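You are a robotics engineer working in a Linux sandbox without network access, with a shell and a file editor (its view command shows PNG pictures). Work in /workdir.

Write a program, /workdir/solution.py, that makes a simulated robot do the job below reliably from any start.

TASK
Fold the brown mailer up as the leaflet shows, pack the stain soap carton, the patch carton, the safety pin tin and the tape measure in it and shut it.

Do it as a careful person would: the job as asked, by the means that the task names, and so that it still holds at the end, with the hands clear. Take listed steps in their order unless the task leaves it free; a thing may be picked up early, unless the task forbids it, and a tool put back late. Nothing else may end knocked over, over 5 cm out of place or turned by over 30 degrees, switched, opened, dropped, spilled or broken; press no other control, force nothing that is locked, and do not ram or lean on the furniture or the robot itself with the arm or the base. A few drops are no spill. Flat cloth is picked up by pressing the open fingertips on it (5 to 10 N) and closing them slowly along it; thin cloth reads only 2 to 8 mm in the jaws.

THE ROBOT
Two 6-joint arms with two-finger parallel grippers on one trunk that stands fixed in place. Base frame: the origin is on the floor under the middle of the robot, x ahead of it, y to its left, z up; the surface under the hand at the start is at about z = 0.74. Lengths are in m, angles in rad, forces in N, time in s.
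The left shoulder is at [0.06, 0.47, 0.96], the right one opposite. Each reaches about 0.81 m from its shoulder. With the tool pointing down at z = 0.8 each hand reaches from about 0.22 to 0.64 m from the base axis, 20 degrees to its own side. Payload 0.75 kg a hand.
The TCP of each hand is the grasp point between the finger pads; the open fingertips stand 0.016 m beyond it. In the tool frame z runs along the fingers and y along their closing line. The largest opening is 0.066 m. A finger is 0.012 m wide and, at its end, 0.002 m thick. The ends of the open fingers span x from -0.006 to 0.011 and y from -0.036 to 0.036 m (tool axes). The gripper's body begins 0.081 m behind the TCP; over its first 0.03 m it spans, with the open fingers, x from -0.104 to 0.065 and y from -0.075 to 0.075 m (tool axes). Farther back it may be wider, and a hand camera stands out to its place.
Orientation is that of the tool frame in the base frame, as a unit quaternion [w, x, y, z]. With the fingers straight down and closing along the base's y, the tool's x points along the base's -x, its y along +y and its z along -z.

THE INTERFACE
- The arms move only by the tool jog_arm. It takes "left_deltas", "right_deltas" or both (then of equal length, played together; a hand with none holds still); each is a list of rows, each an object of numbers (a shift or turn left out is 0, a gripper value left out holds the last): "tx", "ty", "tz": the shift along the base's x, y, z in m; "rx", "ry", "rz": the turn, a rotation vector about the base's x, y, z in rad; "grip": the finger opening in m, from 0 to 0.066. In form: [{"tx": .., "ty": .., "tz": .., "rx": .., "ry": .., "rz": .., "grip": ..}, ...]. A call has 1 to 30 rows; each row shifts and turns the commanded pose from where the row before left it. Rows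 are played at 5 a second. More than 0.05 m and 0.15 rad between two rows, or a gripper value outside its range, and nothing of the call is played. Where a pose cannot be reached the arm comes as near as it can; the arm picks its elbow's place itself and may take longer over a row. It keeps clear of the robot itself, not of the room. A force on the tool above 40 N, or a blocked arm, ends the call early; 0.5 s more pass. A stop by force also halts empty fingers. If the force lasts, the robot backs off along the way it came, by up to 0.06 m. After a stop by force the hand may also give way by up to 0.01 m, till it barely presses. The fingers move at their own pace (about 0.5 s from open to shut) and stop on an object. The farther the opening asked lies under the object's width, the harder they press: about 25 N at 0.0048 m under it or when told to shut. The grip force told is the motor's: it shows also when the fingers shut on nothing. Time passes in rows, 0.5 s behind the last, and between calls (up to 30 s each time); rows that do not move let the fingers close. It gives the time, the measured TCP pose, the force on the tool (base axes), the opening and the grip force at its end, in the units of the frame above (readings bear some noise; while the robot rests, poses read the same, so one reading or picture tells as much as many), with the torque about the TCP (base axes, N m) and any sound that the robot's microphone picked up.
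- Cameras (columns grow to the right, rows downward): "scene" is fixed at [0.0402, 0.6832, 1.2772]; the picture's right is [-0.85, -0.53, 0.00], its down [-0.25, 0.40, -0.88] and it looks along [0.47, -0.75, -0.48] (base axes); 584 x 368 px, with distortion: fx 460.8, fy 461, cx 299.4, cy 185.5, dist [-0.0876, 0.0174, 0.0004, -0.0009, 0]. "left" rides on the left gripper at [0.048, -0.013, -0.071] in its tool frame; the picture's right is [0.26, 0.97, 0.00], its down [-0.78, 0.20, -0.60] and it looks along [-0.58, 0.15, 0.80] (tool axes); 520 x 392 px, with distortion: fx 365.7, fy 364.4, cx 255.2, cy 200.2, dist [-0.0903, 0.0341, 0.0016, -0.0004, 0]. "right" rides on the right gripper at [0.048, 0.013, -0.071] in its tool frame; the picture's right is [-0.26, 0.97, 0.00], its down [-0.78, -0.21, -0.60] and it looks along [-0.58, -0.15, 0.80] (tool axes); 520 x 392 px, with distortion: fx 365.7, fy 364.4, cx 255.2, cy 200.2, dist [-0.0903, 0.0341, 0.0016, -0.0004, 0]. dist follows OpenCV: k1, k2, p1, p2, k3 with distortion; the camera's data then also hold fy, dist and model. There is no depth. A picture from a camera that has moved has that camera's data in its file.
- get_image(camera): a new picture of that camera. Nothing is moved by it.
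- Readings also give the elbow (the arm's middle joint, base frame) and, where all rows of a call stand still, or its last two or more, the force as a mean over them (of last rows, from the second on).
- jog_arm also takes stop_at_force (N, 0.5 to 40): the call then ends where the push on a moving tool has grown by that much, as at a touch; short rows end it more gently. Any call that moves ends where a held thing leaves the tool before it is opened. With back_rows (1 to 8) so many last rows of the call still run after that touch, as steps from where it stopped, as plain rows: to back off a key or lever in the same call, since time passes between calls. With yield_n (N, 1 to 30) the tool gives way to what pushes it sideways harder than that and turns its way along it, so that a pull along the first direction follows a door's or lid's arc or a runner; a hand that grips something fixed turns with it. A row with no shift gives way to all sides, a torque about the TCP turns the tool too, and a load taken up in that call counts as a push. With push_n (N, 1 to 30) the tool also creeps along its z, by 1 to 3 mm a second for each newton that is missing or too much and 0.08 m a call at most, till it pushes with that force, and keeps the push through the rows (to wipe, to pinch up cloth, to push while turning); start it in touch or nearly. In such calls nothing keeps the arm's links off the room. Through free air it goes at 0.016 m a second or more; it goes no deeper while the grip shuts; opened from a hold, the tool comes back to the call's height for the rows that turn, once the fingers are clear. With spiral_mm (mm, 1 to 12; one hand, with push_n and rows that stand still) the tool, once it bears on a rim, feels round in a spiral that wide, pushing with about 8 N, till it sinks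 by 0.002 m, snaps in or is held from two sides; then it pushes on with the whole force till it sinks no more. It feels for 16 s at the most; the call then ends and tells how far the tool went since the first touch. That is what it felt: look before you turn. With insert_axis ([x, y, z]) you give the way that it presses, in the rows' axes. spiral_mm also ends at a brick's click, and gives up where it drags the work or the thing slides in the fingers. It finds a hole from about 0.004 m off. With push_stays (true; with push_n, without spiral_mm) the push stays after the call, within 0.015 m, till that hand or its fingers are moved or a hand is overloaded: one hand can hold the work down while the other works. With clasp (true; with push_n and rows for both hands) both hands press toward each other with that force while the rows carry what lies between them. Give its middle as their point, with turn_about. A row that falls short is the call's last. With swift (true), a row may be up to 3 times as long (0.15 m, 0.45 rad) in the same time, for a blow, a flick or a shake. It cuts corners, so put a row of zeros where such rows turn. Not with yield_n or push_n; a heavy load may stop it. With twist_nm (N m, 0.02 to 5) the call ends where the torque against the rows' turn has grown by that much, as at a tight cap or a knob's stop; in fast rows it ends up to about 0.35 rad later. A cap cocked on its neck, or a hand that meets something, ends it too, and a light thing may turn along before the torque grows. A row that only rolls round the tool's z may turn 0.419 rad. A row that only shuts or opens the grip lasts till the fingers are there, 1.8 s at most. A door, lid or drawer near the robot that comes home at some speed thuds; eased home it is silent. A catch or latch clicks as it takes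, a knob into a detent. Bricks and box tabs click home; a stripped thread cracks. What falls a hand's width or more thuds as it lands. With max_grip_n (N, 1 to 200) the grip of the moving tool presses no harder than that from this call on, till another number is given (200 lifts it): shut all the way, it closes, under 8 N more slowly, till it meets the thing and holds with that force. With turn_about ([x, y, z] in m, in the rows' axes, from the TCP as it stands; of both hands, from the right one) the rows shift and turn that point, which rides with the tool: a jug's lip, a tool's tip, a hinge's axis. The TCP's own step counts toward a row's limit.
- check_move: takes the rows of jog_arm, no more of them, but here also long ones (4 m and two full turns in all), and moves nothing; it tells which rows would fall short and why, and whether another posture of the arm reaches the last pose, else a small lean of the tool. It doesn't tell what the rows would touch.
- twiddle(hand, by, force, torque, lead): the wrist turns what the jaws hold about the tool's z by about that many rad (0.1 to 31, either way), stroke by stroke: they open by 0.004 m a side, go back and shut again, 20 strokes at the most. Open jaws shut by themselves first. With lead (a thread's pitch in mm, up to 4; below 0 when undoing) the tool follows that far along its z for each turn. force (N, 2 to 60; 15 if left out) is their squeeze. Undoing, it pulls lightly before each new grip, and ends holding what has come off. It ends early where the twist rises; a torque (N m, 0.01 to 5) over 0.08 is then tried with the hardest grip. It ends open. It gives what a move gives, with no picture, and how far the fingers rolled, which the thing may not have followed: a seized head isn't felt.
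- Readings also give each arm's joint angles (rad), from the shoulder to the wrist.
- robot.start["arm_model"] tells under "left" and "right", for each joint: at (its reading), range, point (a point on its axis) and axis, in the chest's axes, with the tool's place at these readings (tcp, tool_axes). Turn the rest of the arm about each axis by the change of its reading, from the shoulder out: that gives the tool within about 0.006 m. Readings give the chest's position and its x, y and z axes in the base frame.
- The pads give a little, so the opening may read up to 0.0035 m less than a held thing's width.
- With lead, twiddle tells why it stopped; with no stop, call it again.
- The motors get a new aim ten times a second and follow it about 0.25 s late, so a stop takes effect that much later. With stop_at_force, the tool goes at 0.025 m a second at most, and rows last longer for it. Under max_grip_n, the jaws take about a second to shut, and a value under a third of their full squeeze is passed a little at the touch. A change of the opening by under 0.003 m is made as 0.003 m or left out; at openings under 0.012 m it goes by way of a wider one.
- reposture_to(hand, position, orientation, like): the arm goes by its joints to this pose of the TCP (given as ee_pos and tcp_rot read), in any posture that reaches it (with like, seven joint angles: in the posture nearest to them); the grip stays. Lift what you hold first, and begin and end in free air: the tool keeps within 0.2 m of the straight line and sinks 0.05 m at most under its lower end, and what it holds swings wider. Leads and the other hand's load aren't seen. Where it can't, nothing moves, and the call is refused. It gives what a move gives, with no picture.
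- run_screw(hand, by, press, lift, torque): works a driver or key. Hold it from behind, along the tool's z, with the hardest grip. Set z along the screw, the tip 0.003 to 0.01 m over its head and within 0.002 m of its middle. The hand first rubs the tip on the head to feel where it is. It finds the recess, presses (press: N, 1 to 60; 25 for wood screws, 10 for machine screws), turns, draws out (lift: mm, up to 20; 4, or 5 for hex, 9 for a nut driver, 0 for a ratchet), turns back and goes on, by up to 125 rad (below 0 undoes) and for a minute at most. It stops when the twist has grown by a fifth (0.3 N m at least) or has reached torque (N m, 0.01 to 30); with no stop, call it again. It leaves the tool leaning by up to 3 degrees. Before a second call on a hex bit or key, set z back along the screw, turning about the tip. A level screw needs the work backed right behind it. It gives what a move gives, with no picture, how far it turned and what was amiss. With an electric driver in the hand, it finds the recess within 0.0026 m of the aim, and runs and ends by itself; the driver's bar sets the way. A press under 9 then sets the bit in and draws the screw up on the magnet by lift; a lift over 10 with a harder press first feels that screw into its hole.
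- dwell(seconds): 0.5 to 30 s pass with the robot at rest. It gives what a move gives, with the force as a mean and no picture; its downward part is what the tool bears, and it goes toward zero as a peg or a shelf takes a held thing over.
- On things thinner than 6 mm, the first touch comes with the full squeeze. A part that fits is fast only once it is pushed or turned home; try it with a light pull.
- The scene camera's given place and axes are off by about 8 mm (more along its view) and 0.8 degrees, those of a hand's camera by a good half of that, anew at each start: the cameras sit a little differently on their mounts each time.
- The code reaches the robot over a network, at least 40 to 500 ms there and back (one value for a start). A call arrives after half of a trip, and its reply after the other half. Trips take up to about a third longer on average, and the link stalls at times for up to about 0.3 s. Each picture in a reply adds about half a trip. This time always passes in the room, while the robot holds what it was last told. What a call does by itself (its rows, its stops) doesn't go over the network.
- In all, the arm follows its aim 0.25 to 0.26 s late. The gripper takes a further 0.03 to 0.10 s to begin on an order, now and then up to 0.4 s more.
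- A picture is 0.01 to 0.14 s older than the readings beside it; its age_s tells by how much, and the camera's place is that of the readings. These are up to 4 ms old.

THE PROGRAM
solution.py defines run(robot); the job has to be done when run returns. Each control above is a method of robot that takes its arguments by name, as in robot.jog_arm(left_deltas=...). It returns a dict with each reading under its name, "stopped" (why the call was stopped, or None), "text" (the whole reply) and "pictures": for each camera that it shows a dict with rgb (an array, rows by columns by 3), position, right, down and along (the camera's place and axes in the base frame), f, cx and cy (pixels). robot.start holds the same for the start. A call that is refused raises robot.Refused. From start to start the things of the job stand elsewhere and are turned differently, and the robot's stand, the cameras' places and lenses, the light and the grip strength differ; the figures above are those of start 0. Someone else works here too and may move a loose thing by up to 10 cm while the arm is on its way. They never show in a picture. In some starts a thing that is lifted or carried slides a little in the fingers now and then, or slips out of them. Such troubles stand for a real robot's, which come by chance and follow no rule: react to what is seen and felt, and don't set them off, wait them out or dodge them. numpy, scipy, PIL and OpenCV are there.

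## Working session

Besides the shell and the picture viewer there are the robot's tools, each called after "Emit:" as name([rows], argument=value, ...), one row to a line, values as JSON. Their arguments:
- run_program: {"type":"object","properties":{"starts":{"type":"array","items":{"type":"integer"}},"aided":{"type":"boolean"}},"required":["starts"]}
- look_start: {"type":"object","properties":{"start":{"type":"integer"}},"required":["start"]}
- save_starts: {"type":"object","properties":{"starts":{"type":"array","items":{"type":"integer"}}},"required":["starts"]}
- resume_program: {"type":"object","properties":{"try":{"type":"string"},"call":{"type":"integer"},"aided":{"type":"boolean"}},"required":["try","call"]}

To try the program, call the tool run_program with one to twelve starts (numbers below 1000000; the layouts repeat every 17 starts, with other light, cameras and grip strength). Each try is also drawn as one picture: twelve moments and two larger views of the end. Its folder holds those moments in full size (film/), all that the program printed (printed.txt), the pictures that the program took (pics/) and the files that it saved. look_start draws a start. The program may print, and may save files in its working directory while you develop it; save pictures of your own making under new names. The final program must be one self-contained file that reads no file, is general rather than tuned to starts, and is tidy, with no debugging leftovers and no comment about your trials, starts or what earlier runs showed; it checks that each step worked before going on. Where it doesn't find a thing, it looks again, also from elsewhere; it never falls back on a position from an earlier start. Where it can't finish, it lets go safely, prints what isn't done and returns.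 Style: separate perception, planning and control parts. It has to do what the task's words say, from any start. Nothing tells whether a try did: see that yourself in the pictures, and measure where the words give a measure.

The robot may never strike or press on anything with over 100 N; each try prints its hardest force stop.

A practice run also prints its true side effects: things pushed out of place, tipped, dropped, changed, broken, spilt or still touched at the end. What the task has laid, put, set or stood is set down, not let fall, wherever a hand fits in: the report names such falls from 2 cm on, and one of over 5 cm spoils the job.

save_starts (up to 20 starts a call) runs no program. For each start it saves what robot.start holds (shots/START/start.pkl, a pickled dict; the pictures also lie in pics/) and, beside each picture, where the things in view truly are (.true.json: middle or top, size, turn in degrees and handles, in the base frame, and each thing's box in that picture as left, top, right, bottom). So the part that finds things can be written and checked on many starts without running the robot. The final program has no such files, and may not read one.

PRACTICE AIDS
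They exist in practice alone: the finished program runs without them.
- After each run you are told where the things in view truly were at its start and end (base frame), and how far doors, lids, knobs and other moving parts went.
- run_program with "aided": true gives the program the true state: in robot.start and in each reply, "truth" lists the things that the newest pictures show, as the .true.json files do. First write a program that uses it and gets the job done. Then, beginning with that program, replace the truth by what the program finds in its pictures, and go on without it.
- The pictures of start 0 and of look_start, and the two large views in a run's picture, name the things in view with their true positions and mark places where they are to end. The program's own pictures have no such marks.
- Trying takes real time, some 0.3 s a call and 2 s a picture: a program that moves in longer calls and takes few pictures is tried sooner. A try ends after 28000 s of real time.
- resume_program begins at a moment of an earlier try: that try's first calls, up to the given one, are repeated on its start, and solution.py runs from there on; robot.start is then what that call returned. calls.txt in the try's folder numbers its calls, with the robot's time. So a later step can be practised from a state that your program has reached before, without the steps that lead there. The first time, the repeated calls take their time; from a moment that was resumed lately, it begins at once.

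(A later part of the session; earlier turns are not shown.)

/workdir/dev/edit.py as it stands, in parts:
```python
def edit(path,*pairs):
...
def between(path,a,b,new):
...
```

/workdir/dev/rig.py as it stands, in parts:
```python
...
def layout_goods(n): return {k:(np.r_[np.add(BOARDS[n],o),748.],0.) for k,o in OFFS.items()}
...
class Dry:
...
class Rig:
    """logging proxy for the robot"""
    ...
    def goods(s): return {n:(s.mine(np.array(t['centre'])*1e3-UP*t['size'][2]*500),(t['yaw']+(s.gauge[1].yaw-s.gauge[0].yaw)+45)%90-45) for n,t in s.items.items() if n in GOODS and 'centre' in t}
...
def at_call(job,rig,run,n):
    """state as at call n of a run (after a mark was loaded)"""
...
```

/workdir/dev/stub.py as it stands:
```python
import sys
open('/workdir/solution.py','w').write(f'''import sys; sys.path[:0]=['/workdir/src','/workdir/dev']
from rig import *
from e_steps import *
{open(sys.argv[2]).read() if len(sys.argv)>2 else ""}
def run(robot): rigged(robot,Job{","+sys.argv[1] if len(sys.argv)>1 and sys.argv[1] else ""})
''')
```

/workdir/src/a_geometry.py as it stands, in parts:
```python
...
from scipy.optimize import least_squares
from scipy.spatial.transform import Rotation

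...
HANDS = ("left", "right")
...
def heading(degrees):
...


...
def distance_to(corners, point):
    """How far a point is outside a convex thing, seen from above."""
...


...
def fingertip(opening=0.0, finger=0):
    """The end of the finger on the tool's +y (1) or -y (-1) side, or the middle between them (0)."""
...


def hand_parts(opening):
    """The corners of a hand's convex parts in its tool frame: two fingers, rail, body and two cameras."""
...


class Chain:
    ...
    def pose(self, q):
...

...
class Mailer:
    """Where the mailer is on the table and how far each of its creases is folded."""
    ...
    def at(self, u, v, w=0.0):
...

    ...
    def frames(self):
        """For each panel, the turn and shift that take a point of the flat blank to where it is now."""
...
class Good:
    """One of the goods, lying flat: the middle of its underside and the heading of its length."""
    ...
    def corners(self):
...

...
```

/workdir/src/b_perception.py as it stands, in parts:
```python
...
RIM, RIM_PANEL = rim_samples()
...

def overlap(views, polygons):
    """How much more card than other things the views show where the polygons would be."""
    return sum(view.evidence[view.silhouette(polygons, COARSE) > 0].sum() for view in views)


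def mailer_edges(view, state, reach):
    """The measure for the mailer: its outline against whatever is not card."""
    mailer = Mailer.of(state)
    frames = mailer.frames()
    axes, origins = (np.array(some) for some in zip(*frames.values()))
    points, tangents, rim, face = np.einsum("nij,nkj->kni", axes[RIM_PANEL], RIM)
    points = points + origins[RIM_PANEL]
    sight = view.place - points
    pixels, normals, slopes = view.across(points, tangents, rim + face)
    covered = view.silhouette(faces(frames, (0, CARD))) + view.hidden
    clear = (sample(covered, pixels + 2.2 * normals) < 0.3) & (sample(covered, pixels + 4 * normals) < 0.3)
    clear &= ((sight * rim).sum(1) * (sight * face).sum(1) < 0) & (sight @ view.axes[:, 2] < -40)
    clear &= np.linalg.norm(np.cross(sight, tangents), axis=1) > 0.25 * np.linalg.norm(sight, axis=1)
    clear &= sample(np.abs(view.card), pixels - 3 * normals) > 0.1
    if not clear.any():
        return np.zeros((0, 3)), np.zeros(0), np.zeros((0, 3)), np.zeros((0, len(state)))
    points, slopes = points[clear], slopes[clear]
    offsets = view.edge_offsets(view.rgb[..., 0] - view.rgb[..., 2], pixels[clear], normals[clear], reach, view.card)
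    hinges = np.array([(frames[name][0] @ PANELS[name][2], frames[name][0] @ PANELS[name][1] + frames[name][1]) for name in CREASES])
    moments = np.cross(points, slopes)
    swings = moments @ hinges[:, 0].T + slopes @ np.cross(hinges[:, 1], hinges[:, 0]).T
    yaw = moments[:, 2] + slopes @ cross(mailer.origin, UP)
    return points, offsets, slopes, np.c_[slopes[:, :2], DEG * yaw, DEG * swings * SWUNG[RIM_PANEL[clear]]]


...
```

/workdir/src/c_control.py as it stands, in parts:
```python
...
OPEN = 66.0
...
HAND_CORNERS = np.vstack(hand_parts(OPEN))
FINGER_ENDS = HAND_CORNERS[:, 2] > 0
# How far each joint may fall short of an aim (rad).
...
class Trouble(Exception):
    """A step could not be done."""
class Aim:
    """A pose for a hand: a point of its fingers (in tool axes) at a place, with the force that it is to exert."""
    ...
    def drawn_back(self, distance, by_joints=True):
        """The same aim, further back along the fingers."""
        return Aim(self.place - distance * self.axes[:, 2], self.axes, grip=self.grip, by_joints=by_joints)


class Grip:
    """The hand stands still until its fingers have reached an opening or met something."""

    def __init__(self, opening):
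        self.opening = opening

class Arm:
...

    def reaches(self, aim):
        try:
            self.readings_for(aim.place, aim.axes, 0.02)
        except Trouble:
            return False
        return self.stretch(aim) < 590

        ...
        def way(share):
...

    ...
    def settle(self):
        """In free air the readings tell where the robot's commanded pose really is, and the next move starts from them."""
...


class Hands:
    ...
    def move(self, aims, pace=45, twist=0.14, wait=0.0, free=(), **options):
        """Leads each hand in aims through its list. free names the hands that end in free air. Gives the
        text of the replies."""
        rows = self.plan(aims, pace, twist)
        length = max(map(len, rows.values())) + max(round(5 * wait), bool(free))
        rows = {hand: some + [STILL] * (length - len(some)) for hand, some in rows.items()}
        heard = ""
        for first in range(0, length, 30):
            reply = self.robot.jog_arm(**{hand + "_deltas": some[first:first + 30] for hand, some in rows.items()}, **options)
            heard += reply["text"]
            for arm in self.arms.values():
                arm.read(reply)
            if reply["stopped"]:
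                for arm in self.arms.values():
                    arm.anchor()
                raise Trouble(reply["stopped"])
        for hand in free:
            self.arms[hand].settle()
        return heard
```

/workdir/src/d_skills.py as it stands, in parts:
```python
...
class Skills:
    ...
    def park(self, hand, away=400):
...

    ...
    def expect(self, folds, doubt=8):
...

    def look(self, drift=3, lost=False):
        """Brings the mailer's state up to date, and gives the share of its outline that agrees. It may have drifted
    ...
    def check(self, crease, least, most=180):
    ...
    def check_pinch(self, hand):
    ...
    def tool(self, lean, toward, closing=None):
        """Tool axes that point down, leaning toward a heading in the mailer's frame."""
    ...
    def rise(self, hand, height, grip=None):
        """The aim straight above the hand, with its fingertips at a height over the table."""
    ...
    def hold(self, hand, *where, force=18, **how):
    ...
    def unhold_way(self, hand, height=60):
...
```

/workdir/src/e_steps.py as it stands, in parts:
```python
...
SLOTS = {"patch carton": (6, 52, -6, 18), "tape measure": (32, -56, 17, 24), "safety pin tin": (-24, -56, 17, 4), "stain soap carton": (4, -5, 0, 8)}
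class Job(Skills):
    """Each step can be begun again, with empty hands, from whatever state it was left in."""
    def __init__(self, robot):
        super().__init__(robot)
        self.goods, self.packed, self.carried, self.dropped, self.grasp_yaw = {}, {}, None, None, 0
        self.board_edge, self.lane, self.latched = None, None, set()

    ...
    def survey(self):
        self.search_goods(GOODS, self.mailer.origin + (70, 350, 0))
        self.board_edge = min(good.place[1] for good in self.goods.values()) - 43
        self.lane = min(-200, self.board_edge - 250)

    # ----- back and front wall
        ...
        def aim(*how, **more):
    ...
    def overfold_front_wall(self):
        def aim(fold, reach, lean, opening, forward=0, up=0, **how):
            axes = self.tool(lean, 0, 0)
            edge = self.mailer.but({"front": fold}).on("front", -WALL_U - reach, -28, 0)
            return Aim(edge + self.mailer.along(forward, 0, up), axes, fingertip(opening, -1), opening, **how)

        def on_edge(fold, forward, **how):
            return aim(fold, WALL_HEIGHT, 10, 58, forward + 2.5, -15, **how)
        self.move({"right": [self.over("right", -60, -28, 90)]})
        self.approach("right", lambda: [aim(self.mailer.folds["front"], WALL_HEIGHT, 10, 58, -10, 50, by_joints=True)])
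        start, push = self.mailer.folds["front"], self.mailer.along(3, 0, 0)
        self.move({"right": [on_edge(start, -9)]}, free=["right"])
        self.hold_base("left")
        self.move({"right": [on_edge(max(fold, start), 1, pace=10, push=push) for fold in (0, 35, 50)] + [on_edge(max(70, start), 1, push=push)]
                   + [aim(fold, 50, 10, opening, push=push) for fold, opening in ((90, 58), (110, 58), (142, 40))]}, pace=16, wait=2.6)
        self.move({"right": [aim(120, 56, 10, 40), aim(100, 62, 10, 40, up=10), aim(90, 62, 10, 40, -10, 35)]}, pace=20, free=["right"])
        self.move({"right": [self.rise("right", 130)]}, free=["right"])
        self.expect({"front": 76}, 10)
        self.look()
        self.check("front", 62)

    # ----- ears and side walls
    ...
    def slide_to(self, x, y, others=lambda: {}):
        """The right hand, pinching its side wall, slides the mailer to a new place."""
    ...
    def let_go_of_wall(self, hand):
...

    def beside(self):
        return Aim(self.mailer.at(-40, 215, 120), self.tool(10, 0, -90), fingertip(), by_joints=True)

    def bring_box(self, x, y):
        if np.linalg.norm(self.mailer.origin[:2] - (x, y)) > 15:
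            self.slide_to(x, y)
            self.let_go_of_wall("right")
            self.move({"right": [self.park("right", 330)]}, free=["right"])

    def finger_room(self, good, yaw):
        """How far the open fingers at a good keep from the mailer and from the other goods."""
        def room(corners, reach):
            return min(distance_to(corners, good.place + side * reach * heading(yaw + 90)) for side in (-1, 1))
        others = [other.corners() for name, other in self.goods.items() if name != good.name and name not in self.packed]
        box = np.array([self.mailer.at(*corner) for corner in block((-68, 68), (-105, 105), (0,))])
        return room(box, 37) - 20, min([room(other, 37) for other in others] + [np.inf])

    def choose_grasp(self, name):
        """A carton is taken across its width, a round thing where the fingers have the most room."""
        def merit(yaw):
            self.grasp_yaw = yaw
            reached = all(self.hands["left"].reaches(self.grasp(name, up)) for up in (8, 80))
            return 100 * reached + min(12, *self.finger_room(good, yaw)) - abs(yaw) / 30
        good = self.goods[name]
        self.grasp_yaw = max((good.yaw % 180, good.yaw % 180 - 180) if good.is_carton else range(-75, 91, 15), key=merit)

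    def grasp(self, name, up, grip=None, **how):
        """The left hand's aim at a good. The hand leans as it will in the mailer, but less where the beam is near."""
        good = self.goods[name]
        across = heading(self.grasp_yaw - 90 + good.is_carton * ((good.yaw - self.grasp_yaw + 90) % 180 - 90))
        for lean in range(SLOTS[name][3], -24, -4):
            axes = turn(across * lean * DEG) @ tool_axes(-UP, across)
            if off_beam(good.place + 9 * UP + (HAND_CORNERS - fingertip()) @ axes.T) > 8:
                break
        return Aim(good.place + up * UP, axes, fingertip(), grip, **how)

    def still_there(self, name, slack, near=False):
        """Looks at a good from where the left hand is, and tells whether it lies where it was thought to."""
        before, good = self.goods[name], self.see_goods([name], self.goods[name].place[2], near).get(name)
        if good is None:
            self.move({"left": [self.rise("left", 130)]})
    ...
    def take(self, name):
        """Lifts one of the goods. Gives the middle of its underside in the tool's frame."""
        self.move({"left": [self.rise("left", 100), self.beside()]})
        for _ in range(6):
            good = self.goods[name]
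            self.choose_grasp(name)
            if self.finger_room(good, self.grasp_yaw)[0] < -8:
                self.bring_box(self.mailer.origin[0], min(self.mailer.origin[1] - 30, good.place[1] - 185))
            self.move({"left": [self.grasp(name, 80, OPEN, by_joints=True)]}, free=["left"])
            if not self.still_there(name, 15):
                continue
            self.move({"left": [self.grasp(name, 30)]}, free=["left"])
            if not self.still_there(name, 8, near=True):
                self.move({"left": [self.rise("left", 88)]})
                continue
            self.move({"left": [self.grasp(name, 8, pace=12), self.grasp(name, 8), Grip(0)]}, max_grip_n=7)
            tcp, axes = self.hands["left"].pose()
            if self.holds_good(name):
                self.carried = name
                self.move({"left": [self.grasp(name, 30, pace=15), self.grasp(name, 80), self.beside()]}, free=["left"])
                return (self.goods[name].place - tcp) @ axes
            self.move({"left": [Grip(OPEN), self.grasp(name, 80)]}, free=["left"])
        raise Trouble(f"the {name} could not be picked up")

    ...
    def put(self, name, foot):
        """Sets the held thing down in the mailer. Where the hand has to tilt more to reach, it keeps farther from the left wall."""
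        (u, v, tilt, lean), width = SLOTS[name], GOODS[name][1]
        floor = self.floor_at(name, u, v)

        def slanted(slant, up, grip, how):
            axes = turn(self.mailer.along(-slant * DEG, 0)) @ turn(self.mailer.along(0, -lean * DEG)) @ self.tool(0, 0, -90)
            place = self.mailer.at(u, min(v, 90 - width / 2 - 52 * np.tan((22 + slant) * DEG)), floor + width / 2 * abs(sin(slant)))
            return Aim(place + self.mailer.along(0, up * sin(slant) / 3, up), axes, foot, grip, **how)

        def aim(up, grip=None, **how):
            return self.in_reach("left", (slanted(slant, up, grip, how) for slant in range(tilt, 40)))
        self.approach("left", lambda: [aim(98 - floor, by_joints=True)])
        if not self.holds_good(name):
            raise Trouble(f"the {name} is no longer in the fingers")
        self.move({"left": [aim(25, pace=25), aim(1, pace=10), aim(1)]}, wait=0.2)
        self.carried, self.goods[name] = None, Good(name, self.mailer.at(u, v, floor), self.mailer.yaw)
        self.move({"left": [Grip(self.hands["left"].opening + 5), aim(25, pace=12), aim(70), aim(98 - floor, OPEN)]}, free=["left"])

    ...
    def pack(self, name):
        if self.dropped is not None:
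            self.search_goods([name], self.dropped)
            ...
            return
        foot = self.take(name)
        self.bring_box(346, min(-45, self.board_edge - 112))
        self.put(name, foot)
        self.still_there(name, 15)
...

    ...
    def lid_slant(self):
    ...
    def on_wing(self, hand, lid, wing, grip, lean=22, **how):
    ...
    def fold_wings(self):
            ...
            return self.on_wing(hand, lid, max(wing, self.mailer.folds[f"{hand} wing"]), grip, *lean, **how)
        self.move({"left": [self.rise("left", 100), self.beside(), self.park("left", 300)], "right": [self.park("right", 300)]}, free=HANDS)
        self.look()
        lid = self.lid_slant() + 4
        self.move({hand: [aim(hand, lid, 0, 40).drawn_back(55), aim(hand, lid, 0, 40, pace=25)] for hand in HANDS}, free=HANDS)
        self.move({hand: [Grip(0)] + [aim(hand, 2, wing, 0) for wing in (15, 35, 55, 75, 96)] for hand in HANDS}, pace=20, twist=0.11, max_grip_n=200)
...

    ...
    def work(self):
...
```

View /workdir/runs/081_start55/film.png

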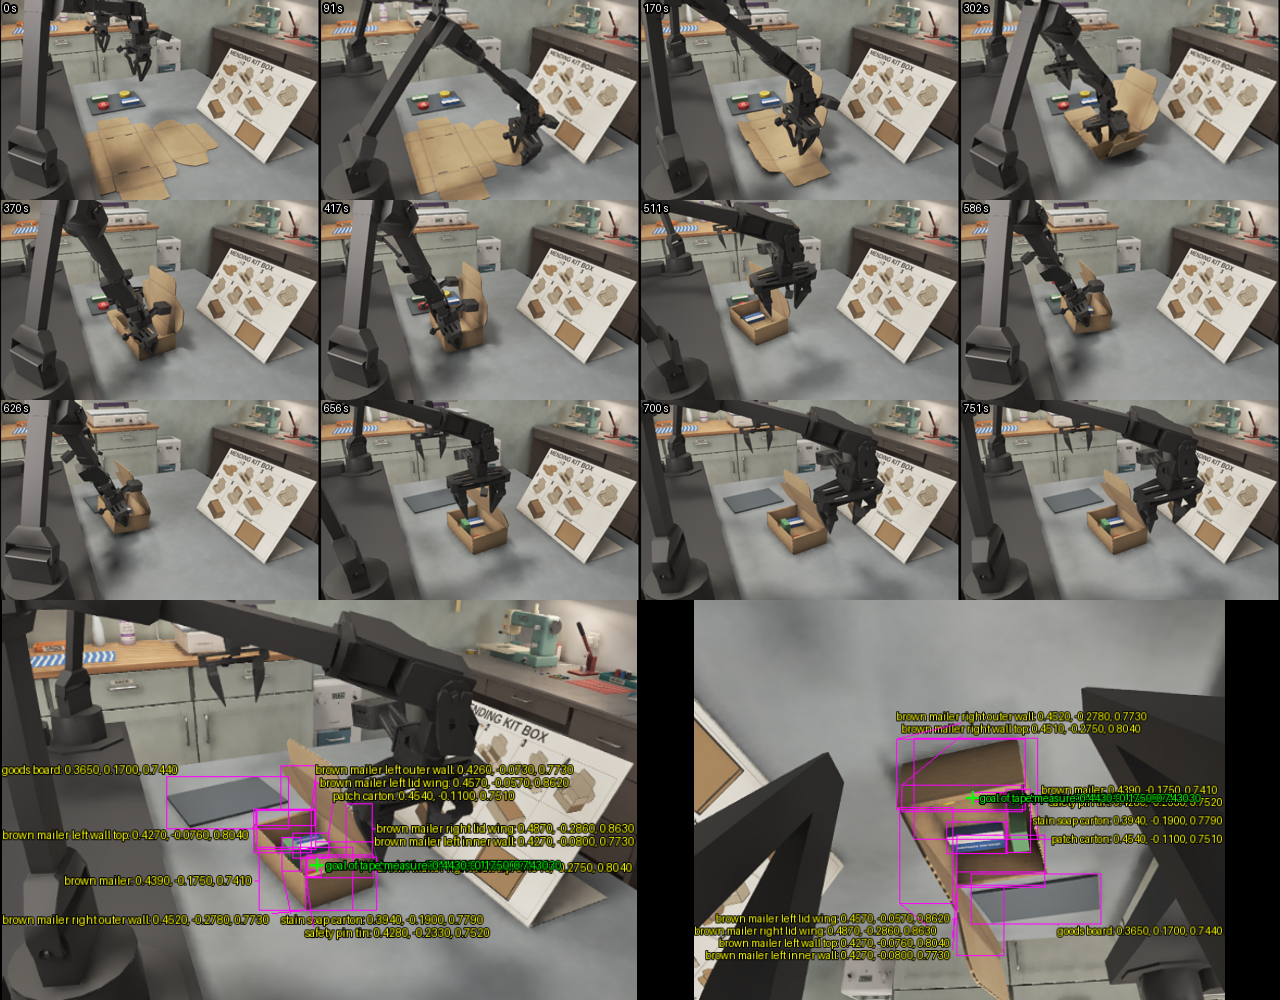

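```bash
cd /workdir && cat dev/view.py | cut -c1-260 | head -60; cat dev/edit.py; cat dev/dry.py dev/dryall.py; ls runs | tail -30 | tr '\n' ' '
```

```text
import sys; sys.path[:0]=['/workdir/src','/workdir/dev']
from c_control import *
from scipy.spatial import ConvexHull
from scipy.optimize import least_squares
import pickle,glob,functools
np.set_printoptions(precision=1,suppress=True,linewidth=160)
NAMES={'front wall':'front','back wall':'back','lid':'lid','tuck flap':'tuck'}
for s_ in HANDS:
    for a_,b_ in(('front ear','front ear'),('back ear','back ear'),('outer wall','outer'),('wall top','top'),('inner wall','inner'),('lid wing','wing')): NAMES[f'{s_} {a_}']=f'{s_} {b_}'
def short(n): return n[0].upper() if ' ' not in n else ''.join(w[0] for w in n.split())
CEN={n:np.r_[(p[3].min(0)+p[3].max(0))/2,1.5] for n,p in PANELS.items()}
def true_mailer(truth,old=None):
    folds=dict(old.folds) if old else {}; piv={}; x0=None; tilt=0
    for t in truth:
        if t['name']=='brown mailer': x0=np.array([t['centre'][0]*1e3,t['centre'][1]*1e3,t['yaw']+90]); tilt=t['tilt']
        elif t['name'][13:] in NAMES: n=NAMES[t['name'][13:]]; folds[n]=t['now']; piv[n]=(np.array(t['pivot'])*1e3,np.array(t['axis']),np.array(t['centre'])*1e3)
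    wt=1
    if x0 is None:
        if not old: return None
        x0=np.r_[old.origin[:2],old.yaw]; wt=0.02
    miss=set()
    for n in piv:
        p=PANELS[n][0]
        while p!='base':
            if p not in piv: miss.add(p)
            p=PANELS[p][0]
    miss=sorted(miss); f0=np.array([folds.get(n,0) for n in miss])
    def make(x): return Mailer(*x[:3],folds|dict(zip(miss,x[3:])))
    def fun(x):
        F=make(x).frames(); r=list((x[:3]-x0)*wt)+list((x[3:]-f0)*0.04)
        for n,(p,a,c) in piv.items():
            R,o=F[n]; d=p-o-R@PANELS[n][1]; ax=R@PANELS[n][2]
            r+=list(d-ax*(d@ax))+list(np.cross(ax,a)*50)+list(0.7*(c-o-R@CEN[n]))
        return np.array(r)
    m=make(least_squares(fun,np.r_[x0,f0],max_nfev=10).x); m.tilt=tilt; m.listed=set(piv)|set(miss); return m
def mstr(m,keys=None,old=None):
    s=''
    if old is None or np.abs(m.origin-old.origin).max()>0.9 or abs(m.yaw-old.yaw)>0.4: s='@%.0f,%.0f,%.1f '%(*m.origin[:2],m.yaw)
    if getattr(m,'tilt',0): s+=f'tilt{m.tilt} '
    return s+' '.join(f'{short(k)}={v:.0f}' for k,v in m.folds.items() if abs(v-(old.folds[k] if old else 0))>0.9)
def bx(x,y,z): return np.array([(a,b,c) for a in x for b in y for c in z],float)
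@functools.lru_cache(200)
def parts(op):
    h=op/2; out={}
    for s in(-1,1): out['fing%+d'%s]=np.array([(x,s*(h+y),z) for z,xs,ys in((16,(-1.7,8),(0,2)),(-50,(-26,23),(5,29)),(-75,(-17,17),(4,31))) for x in xs for y in ys])
    out['rail']=bx((-17,17),(-75,75),(-78,-100)); out['body']=bx((-35,25),(-37,37),(-81,-155))
    out['d405']=bx((-104,-58),(-22,22),(-85,-130)); out['mount']=bx((-60,-30),(-22,22),(-110,-145))
    out['cam']=bx((17,62),(-22,22),(-66,-86)); out['wrist']=bx((-25,25),(-30,30),(-155,-230))
    return {k:(v,ConvexHull(v).equations) for k,v in out.items()}
def poly_samples(P,step=5):
    e=[a+(b-a)*t for a,b in zip(P,np.roll(P,-1,0)) for t in np.linspace(0,1,max(2,int(np.linalg.norm(b-a)/2.5)))]
    g=np.stack(np.meshgrid(np.arange(P[:,0].min(),P[:,0].max(),step),np.arange(P[:,1].min(),P[:,1].max(),step)),-1).reshape(-1,2)
    g=[p for p in g if cv2.pointPolygonTest(P.astype('f4'),tuple(map(float,p)),False)>0]
    return np.c_[np.array(e+g),np.full(len(e)+len(g),1.5)]
SAMP={n:poly_samples(p[3]) for n,p in PANELS.items()}
BEAM=np.array([(x,y,z) for x,z in [(180,z) for z in range(790,834,6)]+[(x,833) for x in range(60,180,10)] for y in range(-600,600,6)],float)
def hullpts(V):
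    H=ConvexHull(V); return np.array([V[a]+(V[b]-V[a])*t for s in H.simplices for a,b in zip(s,np.roll(s,1)) for t in np.linspace(0,1,6)])
@functools.lru_cache(200)
def gpts(op): return np.vstack([hullpts(v) for v,_ in parts(op).values()])
def edit(path,*pairs):
    s=open(path).read()
    for a,b in pairs:
        assert s.count(a)==1,(path,a,s.count(a))
        s=s.replace(a,b)
    open(path,'w').write(s)
def between(path,a,b,new):
    s=open(path).read(); assert s.count(a)==1,a; i=s.index(a); j=s.index(b,i) if b else len(s); open(path,'w').write(s[:i]+new+s[j:])
import sys; sys.path[:0]=['/workdir','/workdir/dev']
from rig import *
from e_steps import Job
n=int(sys.argv[1]); rigged(Dry(n),Job)
if len(sys.argv)>2:
    L=pickle.load(open('/tmp/dry.pkl','rb')); views=eval(sys.argv[3]) if len(sys.argv)>3 else((200,30),(-80,10))
    sheet([(f'{i}',L[i]['mailer'],L[i]['poses']) for i in map(int,sys.argv[2].split(','))],views,cols=4,size=(380,320),scale=0.6)
import subprocess,sys,re,collections
from concurrent.futures import ThreadPoolExecutor
L=[int(a) for a in sys.argv[1:]] or range(17)
def go(n): return subprocess.run(['python3','dev/dry.py',str(n)],capture_output=True,text=True).stdout
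hits=collections.defaultdict(dict)
for n,o in zip(L,ThreadPoolExecutor(2).map(go,L)):
    for l in o.split('\n'):
        m=re.match(r'(\d+) (\w+)',l)
        if m:
            for c,d in re.findall(r'([lr]\.\S+~\w+):(-?\d+)@',l):
                if 'fing' in c and c.split('~')[1] not in('beam','hand','leaflet','goods'): continue
                h=hits[m[2],c]; h[n]=min(h.get(n,99),int(d))
    if not o.strip().endswith('done'): print(n,[l for l in o.split('\n') if l.startswith('==')][-1][:40],re.findall(r'in (\w+)\n',o),o.strip().split('\n')[-1])
    else: print(n,'ok',re.findall(r't=(\d+)',o)[-1],end='; ')
print()
for (w,c),h in hits.items(): print(w,c,(f'ALL {min(h.values())}' if len(h)>len(L)*0.6 else h))
072_start5 072_start6 072_start9 073_start17 073_start20 073_start24 073_start25 073_start27 073_start30 073_start31 073_start33 074_start31 075_start31 076_start31 077_start31 078_start18 078_start21 078_start29 078_start32 078_start34 078_start36 078_start44 078_start48 079_start18 079_start44 080_start44 081_start49 081_start51 081_start55 081_start63 
```

```bash
cd /workdir && cat > /tmp/errs.py <<'E'
import re,glob,collections,numpy as np
D=collections.defaultdict(list)
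for f in sorted(glob.glob('/workdir/runs/07[2-9]_*/trace.txt')+glob.glob('/workdir/runs/08*/trace.txt')):
    for l in open(f):
        w=l.split()
        if len(w)<4 or not w[0].isdigit(): continue
        for h,e in re.findall(r'([LR]) \S+ e(\S+)',l):
            n=np.linalg.norm([float(x) for x in e.split(',')])
            if n>13: D[w[1]+' '+h].append('%s.%s:%s=%.0f'%(f.split('/')[3][1:3],f.split('/')[3][9:],w[0],n))
for k,v in D.items(): print(k,len(v),' '.join(v[:8]))
E
python /tmp/errs.py
```

```text
roll_side_w L 2 72.13:232=31 72.13:237=48
latch_side_ L 2 72.13:241=50 72.13:245=56
tuck_in R 1 72.5:348=21
press_shut R 1 72.5:356=16
pry_once R 1 73.25:137=13
let_go_of_e L 3 73.31:286=41 73.31:320=41 77.31:252=17
roll_side_w R 2 73.31:338=19 73.31:339=61
take L 3 73.33:291=72 79.18:263=100 81.55:288=54
calibrate L 27 78.29:132=148 78.29:149=258 78.29:153=326 78.29:157=204 78.29:164=137 78.29:168=203 78.29:172=278 78.29:176=155
calibrate R 25 78.29:132=116 78.29:149=523 78.29:153=408 78.29:157=94 78.29:164=283 78.29:168=151 78.29:172=356 78.29:176=328
let_go L 12 78.29:133=139 78.29:134=119 78.29:135=104 78.29:136=429 78.29:193=16 78.48:140=44 78.48:141=82 78.48:142=524
let_go R 13 78.29:137=81 78.29:138=68 78.29:139=58 78.29:141=151 78.29:195=208 78.29:196=290 78.29:199=14 78.48:143=69
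take_wall R 4 81.55:345=30 81.55:346=32 81.55:371=30 81.55:372=30
slide_to R 2 81.55:347=40 81.55:373=39
put L 1 81.55:391=54
```

```bash
cd /workdir && cp -r src dev/src_081 && cat > /tmp/room.py <<'E'
import sys; sys.path[:0]=['/workdir/src','/workdir/dev']
from rig import *
from e_steps import *
HULLS=[ConvexHull(p).equations for p in hand_parts(66)]
def rim(m):
    axes,origins=(np.array(s) for s in zip(*m.frames().values()))
    return np.einsum("nij,nj->ni",axes[RIM_PANEL],RIM[:,0])+origins[RIM_PANEL]
def room(aim,pts):
    l=(pts-aim.place)@aim.axes
    return [ (l@h[:,:3].T+h[:,3]).max(1).min() for h in HULLS]
F={'front':89,'back':89,'lid':3}
for s in HANDS: F|={s+' outer':89.6,s+' top':81,s+' inner':99,s+' front ear':89,s+' back ear':89}
for n in (0,1,2,3,4,7,10):
    j=Job(Rig(Dry(n))); j.goods={k:Good(k,*v) for k,v in layout_goods(n).items()}; j.board_edge=min(g.place[1] for g in j.goods.values())-43
    out=[]
    for i,name in enumerate(SLOTS):
        j.mailer=Mailer(375,min(-145,j.board_edge-130),0,F) if i==0 else Mailer(346,min(-45,j.board_edge-112),0,F)
        j.choose_grasp(name); P=rim(j.mailer); r=np.array([room(j.grasp(name,up),P) for up in (8,30,55,80)])
        out.append(f'{name[:3]} yaw{j.grasp_yaw:.0f} fr={j.finger_room(j.goods[name],j.grasp_yaw)[0]:.0f} {r.min():.0f}(p{r.min(0).argmin()})'); j.packed[name]=0
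    print(n,' | '.join(out))
j=Job(Rig(Dry(4))); j.goods={k:Good(k,*v) for k,v in layout_goods(4).items()}; j.packed['patch carton']=0; j.mailer=Mailer(342,-58,0,F); name='tape measure'; j.goods[name].place[:2]=402,112; P=rim(j.mailer)
for yaw in range(-75,91,15):
    j.grasp_yaw=yaw; r=np.array([room(j.grasp(name,up),P) for up in (8,30,55,80)]); print(yaw,np.round(j.finger_room(j.goods[name],yaw)),r.min(0).round())
E
python /tmp/room.py
```

```text
0 pat yaw0 fr=134 71(p2) | tap yaw0 fr=129 55(p2) | saf yaw0 fr=31 24(p5) | sta yaw0 fr=115 55(p2)
1 pat yaw0 fr=231 171(p2) | tap yaw0 fr=215 155(p2) | saf yaw0 fr=133 113(p2) | sta yaw0 fr=216 155(p2)
2 pat yaw0 fr=181 121(p2) | tap yaw0 fr=165 105(p2) | saf yaw0 fr=81 63(p2) | sta yaw0 fr=165 105(p2)
3 pat yaw0 fr=131 71(p2) | tap yaw0 fr=115 55(p2) | saf yaw0 fr=37 31(p1) | sta yaw0 fr=117 97(p2)
4 pat yaw0 fr=81 23(p2) | tap yaw0 fr=78 17(p2) | saf yaw-75 fr=22 26(p2) | sta yaw0 fr=77 59(p2)
7 pat yaw0 fr=81 59(p3) | tap yaw0 fr=77 38(p1) | saf yaw-15 fr=17 25(p1) | sta yaw0 fr=80 59(p2)
10 pat yaw0 fr=31 12(p1) | tap yaw0 fr=78 17(p2) | saf yaw-75 fr=22 26(p2) | sta yaw0 fr=77 59(p2)
-75 [35. 39.] [39. 35. 37. 33. 76.  2.]
-60 [26. 42.] [45. 28. 36. 32. 75.  1.]
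-45 [19. 49.] [51. 23. 34. 29. 64. -1.]
-30 [13. 57.] [55. 16. 30. 27. 55. -4.]
-15 [ 9. 67.] [58. 11. 21. 22. 50. -2.]
0 [ 8. 64.] [58.  2. 21. 17. 43.  1.]
15 [ 9. 55.] [58. -5.  6. 11.  8.  1.]
30 [15. 47.] [ 56. -12.  -7.   6.  -1.  -1.]
45 [23. 43.] [ 41. -12. -11.  -3.   3.  -4.]
60 [32. 43.] [ 29.  -2. -10. -10.  12.  -7.]
75 [42. 43.] [ 20.  13. -10. -21.   2.  -5.]
90 [45. 39.] [ 11.  27. -10. -30. -11.  -4.]
```

```bash
cd /workdir && cat > /tmp/e.py <<'E'
import sys; sys.path.insert(0,'/workdir/dev')
from edit import *
edit('src/a_geometry.py',("from scipy.spatial.transform import Rotation","from scipy.spatial import ConvexHull\nfrom scipy.spatial.transform import Rotation"))
edit('src/b_perception.py',
('''def overlap(views, polygons):''','''def rim_of(frames):
    """The rim's samples where they are now: points, directions, and the normals of rim and face."""
    axes, origins = (np.array(some) for some in zip(*frames.values()))
    points, *directions = np.einsum("nij,nkj->kni", axes[RIM_PANEL], RIM)
    return points + origins[RIM_PANEL], *directions


def overlap(views, polygons):'''),
('''    axes, origins = (np.array(some) for some in zip(*frames.values()))
    points, tangents, rim, face = np.einsum("nij,nkj->kni", axes[RIM_PANEL], RIM)
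    points = points + origins[RIM_PANEL]
''','''    points, tangents, rim, face = rim_of(frames)
'''))
edit('src/c_control.py',
('''FINGER_ENDS = ''','''HAND_PLANES = [ConvexHull(part).equations for part in hand_parts(OPEN)]
FINGER_ENDS = '''),
('''grip=self.grip, by_joints=by_joints)

''','''grip=self.grip, by_joints=by_joints)

    def room(self, points):
        """How far the open hand keeps from some points."""
        points = (points - self.place) @ self.axes
        return min((points @ planes[:, :3].T + planes[:, 3]).max(1).min() for planes in HAND_PLANES)

'''),
('''    def reaches(self, aim):''','''    def check_arrival(self):
        if np.linalg.norm(self.pose()[0] - self.pose(self.goal)[0]) > 24:
            raise Trouble(f"the {self.hand} hand is held up on its way")

    def reaches(self, aim):'''),
('''        for hand in free:
            self.arms[hand].settle()''','''        for hand in free:
            self.arms[hand].check_arrival()
            self.arms[hand].settle()'''))
between('src/e_steps.py','    def beside(self):','    def grasp(self, name','''    def beside(self):
        place = np.maximum(self.mailer.at(-40, 215, 120), (0, 50, 0))
        return Aim(place, self.tool(10, 0, -90), fingertip(), by_joints=True)

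    def stand_aside(self):
        self.move({"left": [self.rise("left", 100), self.beside(), self.park("left", 300)], "right": [self.park("right", 300)]}, free=HANDS)
        self.look()

    def bring_box(self, x, y, slack=15):
        if np.linalg.norm(self.mailer.origin[:2] - (x, y)) > slack:
            self.slide_to(x, y)
            self.let_go_of_wall("right")
            self.move({"right": [self.park("right", 330)]}, free=["right"])

    def hold_rim(self):
        self.hold("left", -22, 98, -90, 36, OPEN, closing=180, w=68, force=20)

    def open_lid(self):
        """A lid that leans forward is in the hands' way. It is bent back by its wing."""
        def aim(lid, grip, **how):
            return self.on_wing("right", lid, self.mailer.folds["right wing"], grip, **how)
        self.stand_aside()
        slant = self.lid_slant()
        self.hold_rim()
        self.move({"right": [aim(slant + 4, 40).drawn_back(55), aim(slant + 4, 40, pace=25), Grip(0)]}, max_grip_n=200)
        self.check_pinch("right")
        self.move({"right": [aim(lid, 0) for lid in np.linspace(slant, -16 - 0.6 * slant, 4)]}, pace=15, wait=1.6)
        self.move({"right": [aim(0, 0), Grip(40), aim(0, 40).drawn_back(55, False), self.park("right", 330)]}, free=["right"])
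        self.move({"left": self.unhold_way("left", 110)}, free=["left"])
        self.expect({"lid": 0})
        self.look()
        self.check("lid", -25, 9)

    def choose_grasp(self, name):
        """A carton is taken across its width, a round thing where there is the most room. Gives the hand's room from the mailer."""
        def room(yaw):
            self.grasp_yaw = yaw
            return min(self.grasp(name, up).room(rim) for up in (8, 45, 80))

        def merit(yaw):
            gaps = [room(yaw) - 10] + [distance_to(other, good.place + side * 37 * heading(yaw + 90)) for other in others for side in (-1, 1)]
            reached = all(self.hands["left"].reaches(self.grasp(name, up)) for up in (8, 80))
            return 100 * reached + min(12, *gaps) - abs(yaw) / 30
        good, rim = self.goods[name], rim_of(self.mailer.frames())[0]
        others = [other.corners() for other in self.goods.values() if other is not good and other.name not in self.packed]
        return room(max((good.yaw % 180, good.yaw % 180 - 180) if good.is_carton else range(-75, 91, 15), key=merit))

''')
edit('src/e_steps.py',
('''            good = self.goods[name]
            self.choose_grasp(name)
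            if self.finger_room(good, self.grasp_yaw)[0] < -8:
                self.bring_box(self.mailer.origin[0], min(self.mailer.origin[1] - 30, good.place[1] - 185))
''','''            if self.choose_grasp(name) < 10:
                self.bring_box(346, min(self.mailer.origin[1] - 30, self.goods[name].place[1] - 255))
                self.choose_grasp(name)
'''),
("if not self.still_there(name, 15):\n                continue","if not self.still_there(name, 10):\n                continue"),
('''aim(1, pace=10), aim(1)]}, wait=0.2)
''','''aim(1, pace=10), aim(1)]}, wait=0.2)
        self.hands["left"].check_arrival()
'''),
('''        foot = self.take(name)
        self.bring_box(346, min(-45, self.board_edge - 112))
''','''        if self.lid_slant() > 9:
            self.open_lid()
        foot = self.take(name)
        self.bring_box(*self.bench)
'''),
('''        self.lane = min(-200, self.board_edge - 250)
''','''        self.lane, self.bench = min(-200, self.board_edge - 250), (346, min(-45, self.board_edge - 112))
'''),
("self.board_edge, self.lane, self.latched = None, None, set()","self.board_edge, self.lane, self.bench, self.latched = None, None, None, set()"),
('''        self.move({"left": [self.rise("left", 100), self.beside(), self.park("left", 300)], "right": [self.park("right", 300)]}, free=HANDS)
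        self.look()
        lid = self.lid_slant() + 4
''','''        self.stand_aside()
        if self.lid_slant() < 9:
            self.bring_box(*self.bench, slack=25)
        lid = self.lid_slant() + 4
'''),
('''        self.look()
        self.hold("left", -22, 98, -90, 36, OPEN, closing=180, w=68, force=20)
''','''        self.look()
        self.hold_rim()
'''))
E
python /tmp/e.py && python dev/dryall.py 0 4 7 10 | cut -c1-220
```

```text
0 ok 81; 4 ok 81; 7 ok 81; 10 ok 81; 
pry_once r.d405~rw ALL 2
pry_once r.d405~L ALL 4
pry_once r.d405~lw ALL 2
hold_base l.rail~lw ALL 4
fold_ears r.d405~rw ALL 3
fold_ears r.rail~rw ALL -3
fold_ears l.d405~lw ALL 3
fold_ears l.rail~lw ALL -2
raise_side_ l.rail~lw ALL 3
raise_side_ r.cam~ri ALL 1
get_behind_ l.rail~lw ALL 3
roll_side_w l.rail~lw ALL 3
roll_side_w r.cam~ri ALL -2
roll_side_w r.rail~ri ALL -12
roll_side_w r.body~ri ALL -25
roll_side_w r.d405~ri ALL -3
latch_side_ l.rail~lw ALL 2
let_go_of_e l.rail~lw ALL -4
roll_side_w l.cam~li ALL -2
roll_side_w l.rail~li ALL -12
roll_side_w l.body~li ALL -25
roll_side_w l.d405~li ALL -3
slide_to r.d405~rw ALL 0
bend_tuck r.wrist~beam ALL 10
bend_tuck r.cam~beam ALL 11
tuck_in r.cam~L ALL -5
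tuck_in r.cam~T ALL -11
tuck_in r.cam~rw ALL 4
tuck_in r.rail~T ALL -12
tuck_in r.body~T ALL -15
take l.d405~beam ALL 8
raise_lid l.rail~beam {10: 8}
slide_to l.rail~lt {10: 4}
slide_to l.rail~li {10: -12}
slide_to l.body~li {10: -13}
slide_to l.cam~li {10: -1}
```

```bash
cd /workdir && cat > /tmp/x.py <<'E'
def script(job,rig):
    job.bench=(346, min(-45, job.board_edge - 112)); job.work()
E
python dev/stub.py "run='81.55',mark='pack_patch',script=script" /tmp/x.py
```

```text
(no output)
```

Emit:
resume_program(try="081_start55", call=275, aided=true)

```text
start 55: the program ran to its end; ended at 714 s after 127 calls; force stops 0; side effects: none; picture: runs/082_start55/film.png
truly, at the start (base frame, m): brown mailer middle [0.307, -0.238, 0.741], turned -92.0 degrees; stain soap carton middle [0.303, 0.182, 0.757], turned 0.0 degrees; brown mailer inside top [0.311, -0.238, 0.743], turned -92.0 degrees; patch carton middle [0.425, 0.098, 0.756], turned 0.0 degrees; safety pin tin middle [0.303, 0.098, 0.757], turned -90.0 degrees; tape measure middle [0.427, 0.182, 0.756], turned 0.0 degrees; brown mailer left back ear middle [0.408, -0.112, 0.741], turned to 0.0 degrees (shut 90.0, open 0.0); brown mailer back wall middle [0.405, -0.241, 0.741], turned to -0.0 degrees (shut 90.0, open 0.0); brown mailer left outer wall middle [0.312, -0.103, 0.741], turned to 0.0 degrees (shut 90.0, open 0.0); goods board middle [0.365, 0.14, 0.744], turned -90.0 degrees; brown mailer left wall top middle [0.313, -0.068, 0.741], turned to 0.0 degrees (shut 90.0, open 0.0); brown mailer left lid wing middle [0.507, -0.13, 0.741], turned to 0.0 degrees (shut 90.0, open 0.0); brown mailer lid middle [0.501, -0.245, 0.741], turned to 0.0 degrees (shut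 90.0, open 0.0); brown mailer left inner wall middle [0.315, -0.033, 0.741], turned to 0.0 degrees (shut 90.0, open 0.0); brown mailer left front ear middle [0.215, -0.104, 0.741], turned to -0.0 degrees (shut 90.0, open 0.0); brown mailer front wall middle [0.209, -0.234, 0.741], turned to 0.0 degrees (shut 90.0, open 0.0)
truly, at the end (base frame, m): brown mailer right wall top middle [0.351, -0.161, 0.805], turned to 82.4 degrees (shut 90.0, open 0.0); brown mailer left wall top middle [0.347, 0.04, 0.805], turned to 79.9 degrees (shut 90.0, open 0.0); goods board middle [0.365, 0.14, 0.744], turned -90.0 degrees; brown mailer right outer wall middle [0.351, -0.164, 0.773], turned to 89.6 degrees (shut 90.0, open 0.0); brown mailer left outer wall middle [0.347, 0.043, 0.773], turned to 89.6 degrees (shut 90.0, open 0.0); brown mailer right lid wing middle [0.351, -0.153, 0.779], turned to 89.0 degrees (shut 90.0, open 0.0); brown mailer left lid wing middle [0.347, 0.032, 0.779], turned to 89.0 degrees (shut 90.0, open 0.0); brown mailer right inner wall middle [0.351, -0.157, 0.774], turned to 96.9 degrees (shut 90.0, open 0.0); brown mailer left inner wall middle [0.347, 0.036, 0.775], turned to 99.4 degrees (shut 90.0, open 0.0); brown mailer lid middle [0.349, -0.061, 0.802], turned to 90.9 degrees (shut 90.0, open 0.0); brown mailer front wall middle [0.282, -0.062, 0.773], turned to 89.2 degrees (shut 90.0, open 0.0); brown mailer tuck flap middle [0.285, -0.062, 0.772], turned to 88.7 degrees (shut 90.0, open 0.0); brown mailer back wall middle [0.415, -0.059, 0.773], turned to 91.1 degrees (shut 90.0, open 0.0)
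truly, parts that move: brown mailer left back ear turns from 90 (shut) to 0 (open) degrees: 0 at the start, -8.8 to 150.6 on the way, 89.6 at the end; brown mailer back wall turns from 90 (shut) to 0 (open) degrees: -0 at the start, -0.1 to 91.2 on the way, 91.1 at the end; brown mailer left outer wall turns from 90 (shut) to 0 (open) degrees: 0 at the start, -0.1 to 90.4 on the way, 89.6 at the end; brown mailer left wall top turns from 90 (shut) to 0 (open) degrees: 0 at the start, -0.2 to 98.3 on the way, 79.9 at the end; brown mailer left lid wing turns from 90 (shut) to 0 (open) degrees: 0 at the start, -11.1 to 94.6 on the way, 89 at the end; brown mailer lid turns from 90 (shut) to 0 (open) degrees: 0 at the start, -4.5 to 90.9 on the way, 90.9 at the end; brown mailer left inner wall turns from 90 (shut) to 0 (open) degrees: 0 at the start, 0 to 110.2 on the way, 99.4 at the end; brown mailer left front ear turns from 90 (shut) to 0 (open) degrees: -0 at the start, -5.6 to 158 on the way, 89.6 at the end
The mailer is folded, packed and shut.
done
```

```bash
cd /workdir && cut -c1-150 runs/082_start55/trace.txt | head -60
```

```text
276 take L -39,214,120 e1,-1,0 F2,-3,-1 o66  
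277 take L 86,241,89 e2,1,1 F-2,1,2 o66  
278   goods tap:432,182,748
279 take L 85,240,38 e-0,-0,-0 F0,1,2 o66  
280   goods tap:-
281 still_there L 84,239,128 e-1,-1,-2 F-0,0,-3 o66  
282 search_good L 19,242,257 F-5,3,-2 o66  
283   goods tap:408,112,748
284 take L 19,241,257 e0,-0,0 F-4,3,-1 o66  
285 take_wall R -22,-100,95 e0,-0,-0 F-2,-4,1 o24  
288   look @346,-55,-0.5 F=89 B=89 L=3 T=-1 lfe=83 lbe=89 lo=90 lt=81 li=99 lw=1 rfe=83 rbe=83 ro=89 rt=81 ri=99 rw=8 [428 0.94] dlfe=-6 drfe=-7 drbe=
289 take_wall R -21,-100,14 e1,-0,0 F1,1,2 o24  
290 take_wall R -22,-101,13 e0,-1,0 F-2,-3,3 o8  
291 slide_to R -21,-97,14 e1,3,2 F3,3,0 o8  
294   look @346,-140,-0.1  [325 0.98] drfe=-7
295 let_go_of_w R -22,-102,99 e-0,-1,-1 F0,-1,-2 o24  
296 bring_box R -26,-271,221 e-0,0,-1 F1,1,-3 o66  
297 take L 62,251,91 e0,-1,3 F1,-3,-0 o66  
298   goods tap:408,113,748
299 take L 63,254,38 e0,0,-0 F0,-0,1 o66  
300   goods tap:408,113,752 d-1,-0,4
301 take L 62,254,14 e-0,1,-2 F0,-0,1 o49 g6  
302 take L -42,214,118 e-2,-1,-2 F-0,-1,-2 o49 g7  
303 take_wall R -21,-100,96 e1,-0,1 F1,1,2 o24  
306   look F=90 [380 0.98] drfe=-7
307 take_wall R -21,-99,15 e1,2,1 F0,0,2 o24  
308 take_wall R -21,-99,15 e1,1,2 F1,-0,6 o8  
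309 slide_to R -18,-103,14 e4,-3,2 F-3,-6,8 o8  
312   look @349,-60,-0.3  [324 0.88] drfe=-7
313 let_go_of_w R -23,-102,99 e-1,-1,-1 F-1,1,-2 o24  
314 bring_box R -24,-271,224 e2,0,1 F3,3,1 o66  
315 put L 30,-43,110 e-2,1,-1 F-4,7,-0 o49 g7  
318   look  [557 0.90] drfe=-7 drbe=-7
319 put L 31,-53,15 e-0,1,-1 F-3,7,2 o49 g7  
320 put L 33,-44,110 e1,-0,-1 F-0,-1,-3 o66  
321   goods tap:380,-115,743
== pack_tape: call 321 t=549 @350,-60,-0.2 F=89 B=89 L=3 T=-1 lfe=85 lbe=89 lo=89 lt=81 li=99 rfe=82 rbe=82 ro=90 rt=81 ri=99 rw=9
322 take L -39,215,119 e1,-0,-1 F2,-4,-1 o66  
323 take L -42,169,93 F-2,2,1 o66  
324 take L -38,159,88 e1,1,-0 F-2,3,-0 o66  
325   goods saf:309,99,748
326 take L -42,159,38 e-1,-0,0 F0,0,1 o66  
327   goods saf:309,99,748
328 take L -43,160,14 e-2,1,-2 F-0,1,2 o49 g8  
329 take L -41,202,110 F4,-3,-2 o49 g8  
330 take L -41,214,119 e-1,-1,-1 F3,-3,-2 o49 g8  
331 put L -28,-47,110 e-2,-0,-1 F-3,8,0 o49 g9  
334   look  [537 0.91] dlfe=-5 drbe=-7
335 put L -26,-56,17 e-0,-1,-0 F-3,7,1 o49 g8  
336 put L -24,-46,111 e2,0,0 F1,-2,-2 o66  
337   goods saf:325,-119,743
== pack_safety: call 337 t=585 @350,-60,-0.1 F=88 B=89 L=4 T=-2 lfe=85 lbe=89 lo=90 lt=81 li=99 rfe=82 rbe=82 ro=90 rt=81 ri=99 rw=9
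338 take L -38,214,119 e2,-1,-1 F2,-3,-2 o66  
339 take L -39,243,89 e1,1,1 F0,1,1 o66  
340   goods sta:311,182,748
341 take L -39,242,37 e1,1,-1 F1,-0,2 o66  
342   goods sta:310,182,748
343 take L -42,243,15 e-2,1,-1 F0,0,2 o44 g6  
344 take L -42,215,119 e-2,0,-1 F1,0,-3 o44 g5  
345 put L 0,1,106 e-2,0,-1 F-4,7,-1 o44 g5  
```

```bash
cd /workdir && cat > /tmp/x.py <<'E'
def script(job,rig):
    job.bench=(346, min(-45, job.board_edge - 112)); at_call(job,rig,'81.55',299); job.goods['tape measure'].place[:2]=408,112; job.work()
E
python dev/stub.py "run='81.55',mark='pack_patch',script=script" /tmp/x.py
```

```text
(no output)
```

Emit:
resume_program(try="081_start55", call=299, aided=true)

```text
start 55: the program ran to its end; ended at 790 s after 128 calls; force stops 1, the hardest at 40 N; side effects: none; picture: runs/083_start55/film.png
truly, at the start (base frame, m): brown mailer middle [0.307, -0.238, 0.741], turned -92.0 degrees; stain soap carton middle [0.303, 0.182, 0.757], turned 0.0 degrees; brown mailer inside top [0.311, -0.238, 0.743], turned -92.0 degrees; patch carton middle [0.425, 0.098, 0.756], turned 0.0 degrees; safety pin tin middle [0.303, 0.098, 0.757], turned -90.0 degrees; tape measure middle [0.427, 0.182, 0.756], turned 0.0 degrees; brown mailer left back ear middle [0.408, -0.112, 0.741], turned to 0.0 degrees (shut 90.0, open 0.0); brown mailer back wall middle [0.405, -0.241, 0.741], turned to -0.0 degrees (shut 90.0, open 0.0); brown mailer left outer wall middle [0.312, -0.103, 0.741], turned to 0.0 degrees (shut 90.0, open 0.0); goods board middle [0.365, 0.14, 0.744], turned -90.0 degrees; brown mailer left wall top middle [0.313, -0.068, 0.741], turned to 0.0 degrees (shut 90.0, open 0.0); brown mailer left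 lid wing middle [0.507, -0.13, 0.741], turned to 0.0 degrees (shut 90.0, open 0.0); brown mailer lid middle [0.501, -0.245, 0.741], turned to 0.0 degrees (shut 90.0, open 0.0); brown mailer left inner wall middle [0.315, -0.033, 0.741], turned to 0.0 degrees (shut 90.0, open 0.0); brown mailer left front ear middle [0.215, -0.104, 0.741], turned to -0.0 degrees (shut 90.0, open 0.0); brown mailer front wall middle [0.209, -0.234, 0.741], turned to 0.0 degrees (shut 90.0, open 0.0)
truly, at the end (base frame, m): brown mailer right wall top middle [0.354, -0.158, 0.805], turned to 84.4 degrees (shut 90.0, open 0.0); brown mailer left wall top middle [0.346, 0.042, 0.804], turned to 93.6 degrees (shut 90.0, open 0.0); goods board middle [0.365, 0.14, 0.744], turned -90.0 degrees; brown mailer right outer wall middle [0.354, -0.162, 0.773], turned to 89.6 degrees (shut 90.0, open 0.0); brown mailer left outer wall middle [0.346, 0.045, 0.773], turned to 89.6 degrees (shut 90.0, open 0.0); brown mailer right lid wing middle [0.353, -0.151, 0.779], turned to 89.0 degrees (shut 90.0, open 0.0); brown mailer left lid wing middle [0.346, 0.034, 0.779], turned to 89.0 degrees (shut 90.0, open 0.0); brown mailer right inner wall middle [0.353, -0.155, 0.774], turned to 94.9 degrees (shut 90.0, open 0.0); brown mailer left inner wall middle [0.346, 0.038, 0.773], turned to 85.8 degrees (shut 90.0, open 0.0); brown mailer lid middle [0.35, -0.058, 0.802], turned to 90.9 degrees (shut 90.0, open 0.0); brown mailer front wall middle [0.283, -0.061, 0.773], turned to 89.2 degrees (shut 90.0, open 0.0); brown mailer tuck flap middle [0.286, -0.061, 0.772], turned to 88.7 degrees (shut 90.0, open 0.0); brown mailer back wall middle [0.416, -0.056, 0.773], turned to 91.1 degrees (shut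 90.0, open 0.0)
truly, parts that move: brown mailer left back ear turns from 90 (shut) to 0 (open) degrees: 0 at the start, 0 to 89.6 on the way, 89.6 at the end; brown mailer back wall turns from 90 (shut) to 0 (open) degrees: -0 at the start, -0 to 91.2 on the way, 91.1 at the end; brown mailer left outer wall turns from 90 (shut) to 0 (open) degrees: 0 at the start, 0 to 89.7 on the way, 89.6 at the end; brown mailer left wall top turns from 90 (shut) to 0 (open) degrees: 0 at the start, 0 to 95 on the way, 93.6 at the end; brown mailer left lid wing turns from 90 (shut) to 0 (open) degrees: 0 at the start, -0.3 to 94.7 on the way, 89 at the end; brown mailer lid turns from 90 (shut) to 0 (open) degrees: 0 at the start, -24.1 to 90.9 on the way, 90.9 at the end; brown mailer left inner wall turns from 90 (shut) to 0 (open) degrees: 0 at the start, 0 to 99.4 on the way, 85.8 at the end; brown mailer left front ear turns from 90 (shut) to 0 (open) degrees: -0 at the start, -0 to 89.6 on the way, 89.6 at the end
The mailer is folded, packed and shut.
done
```

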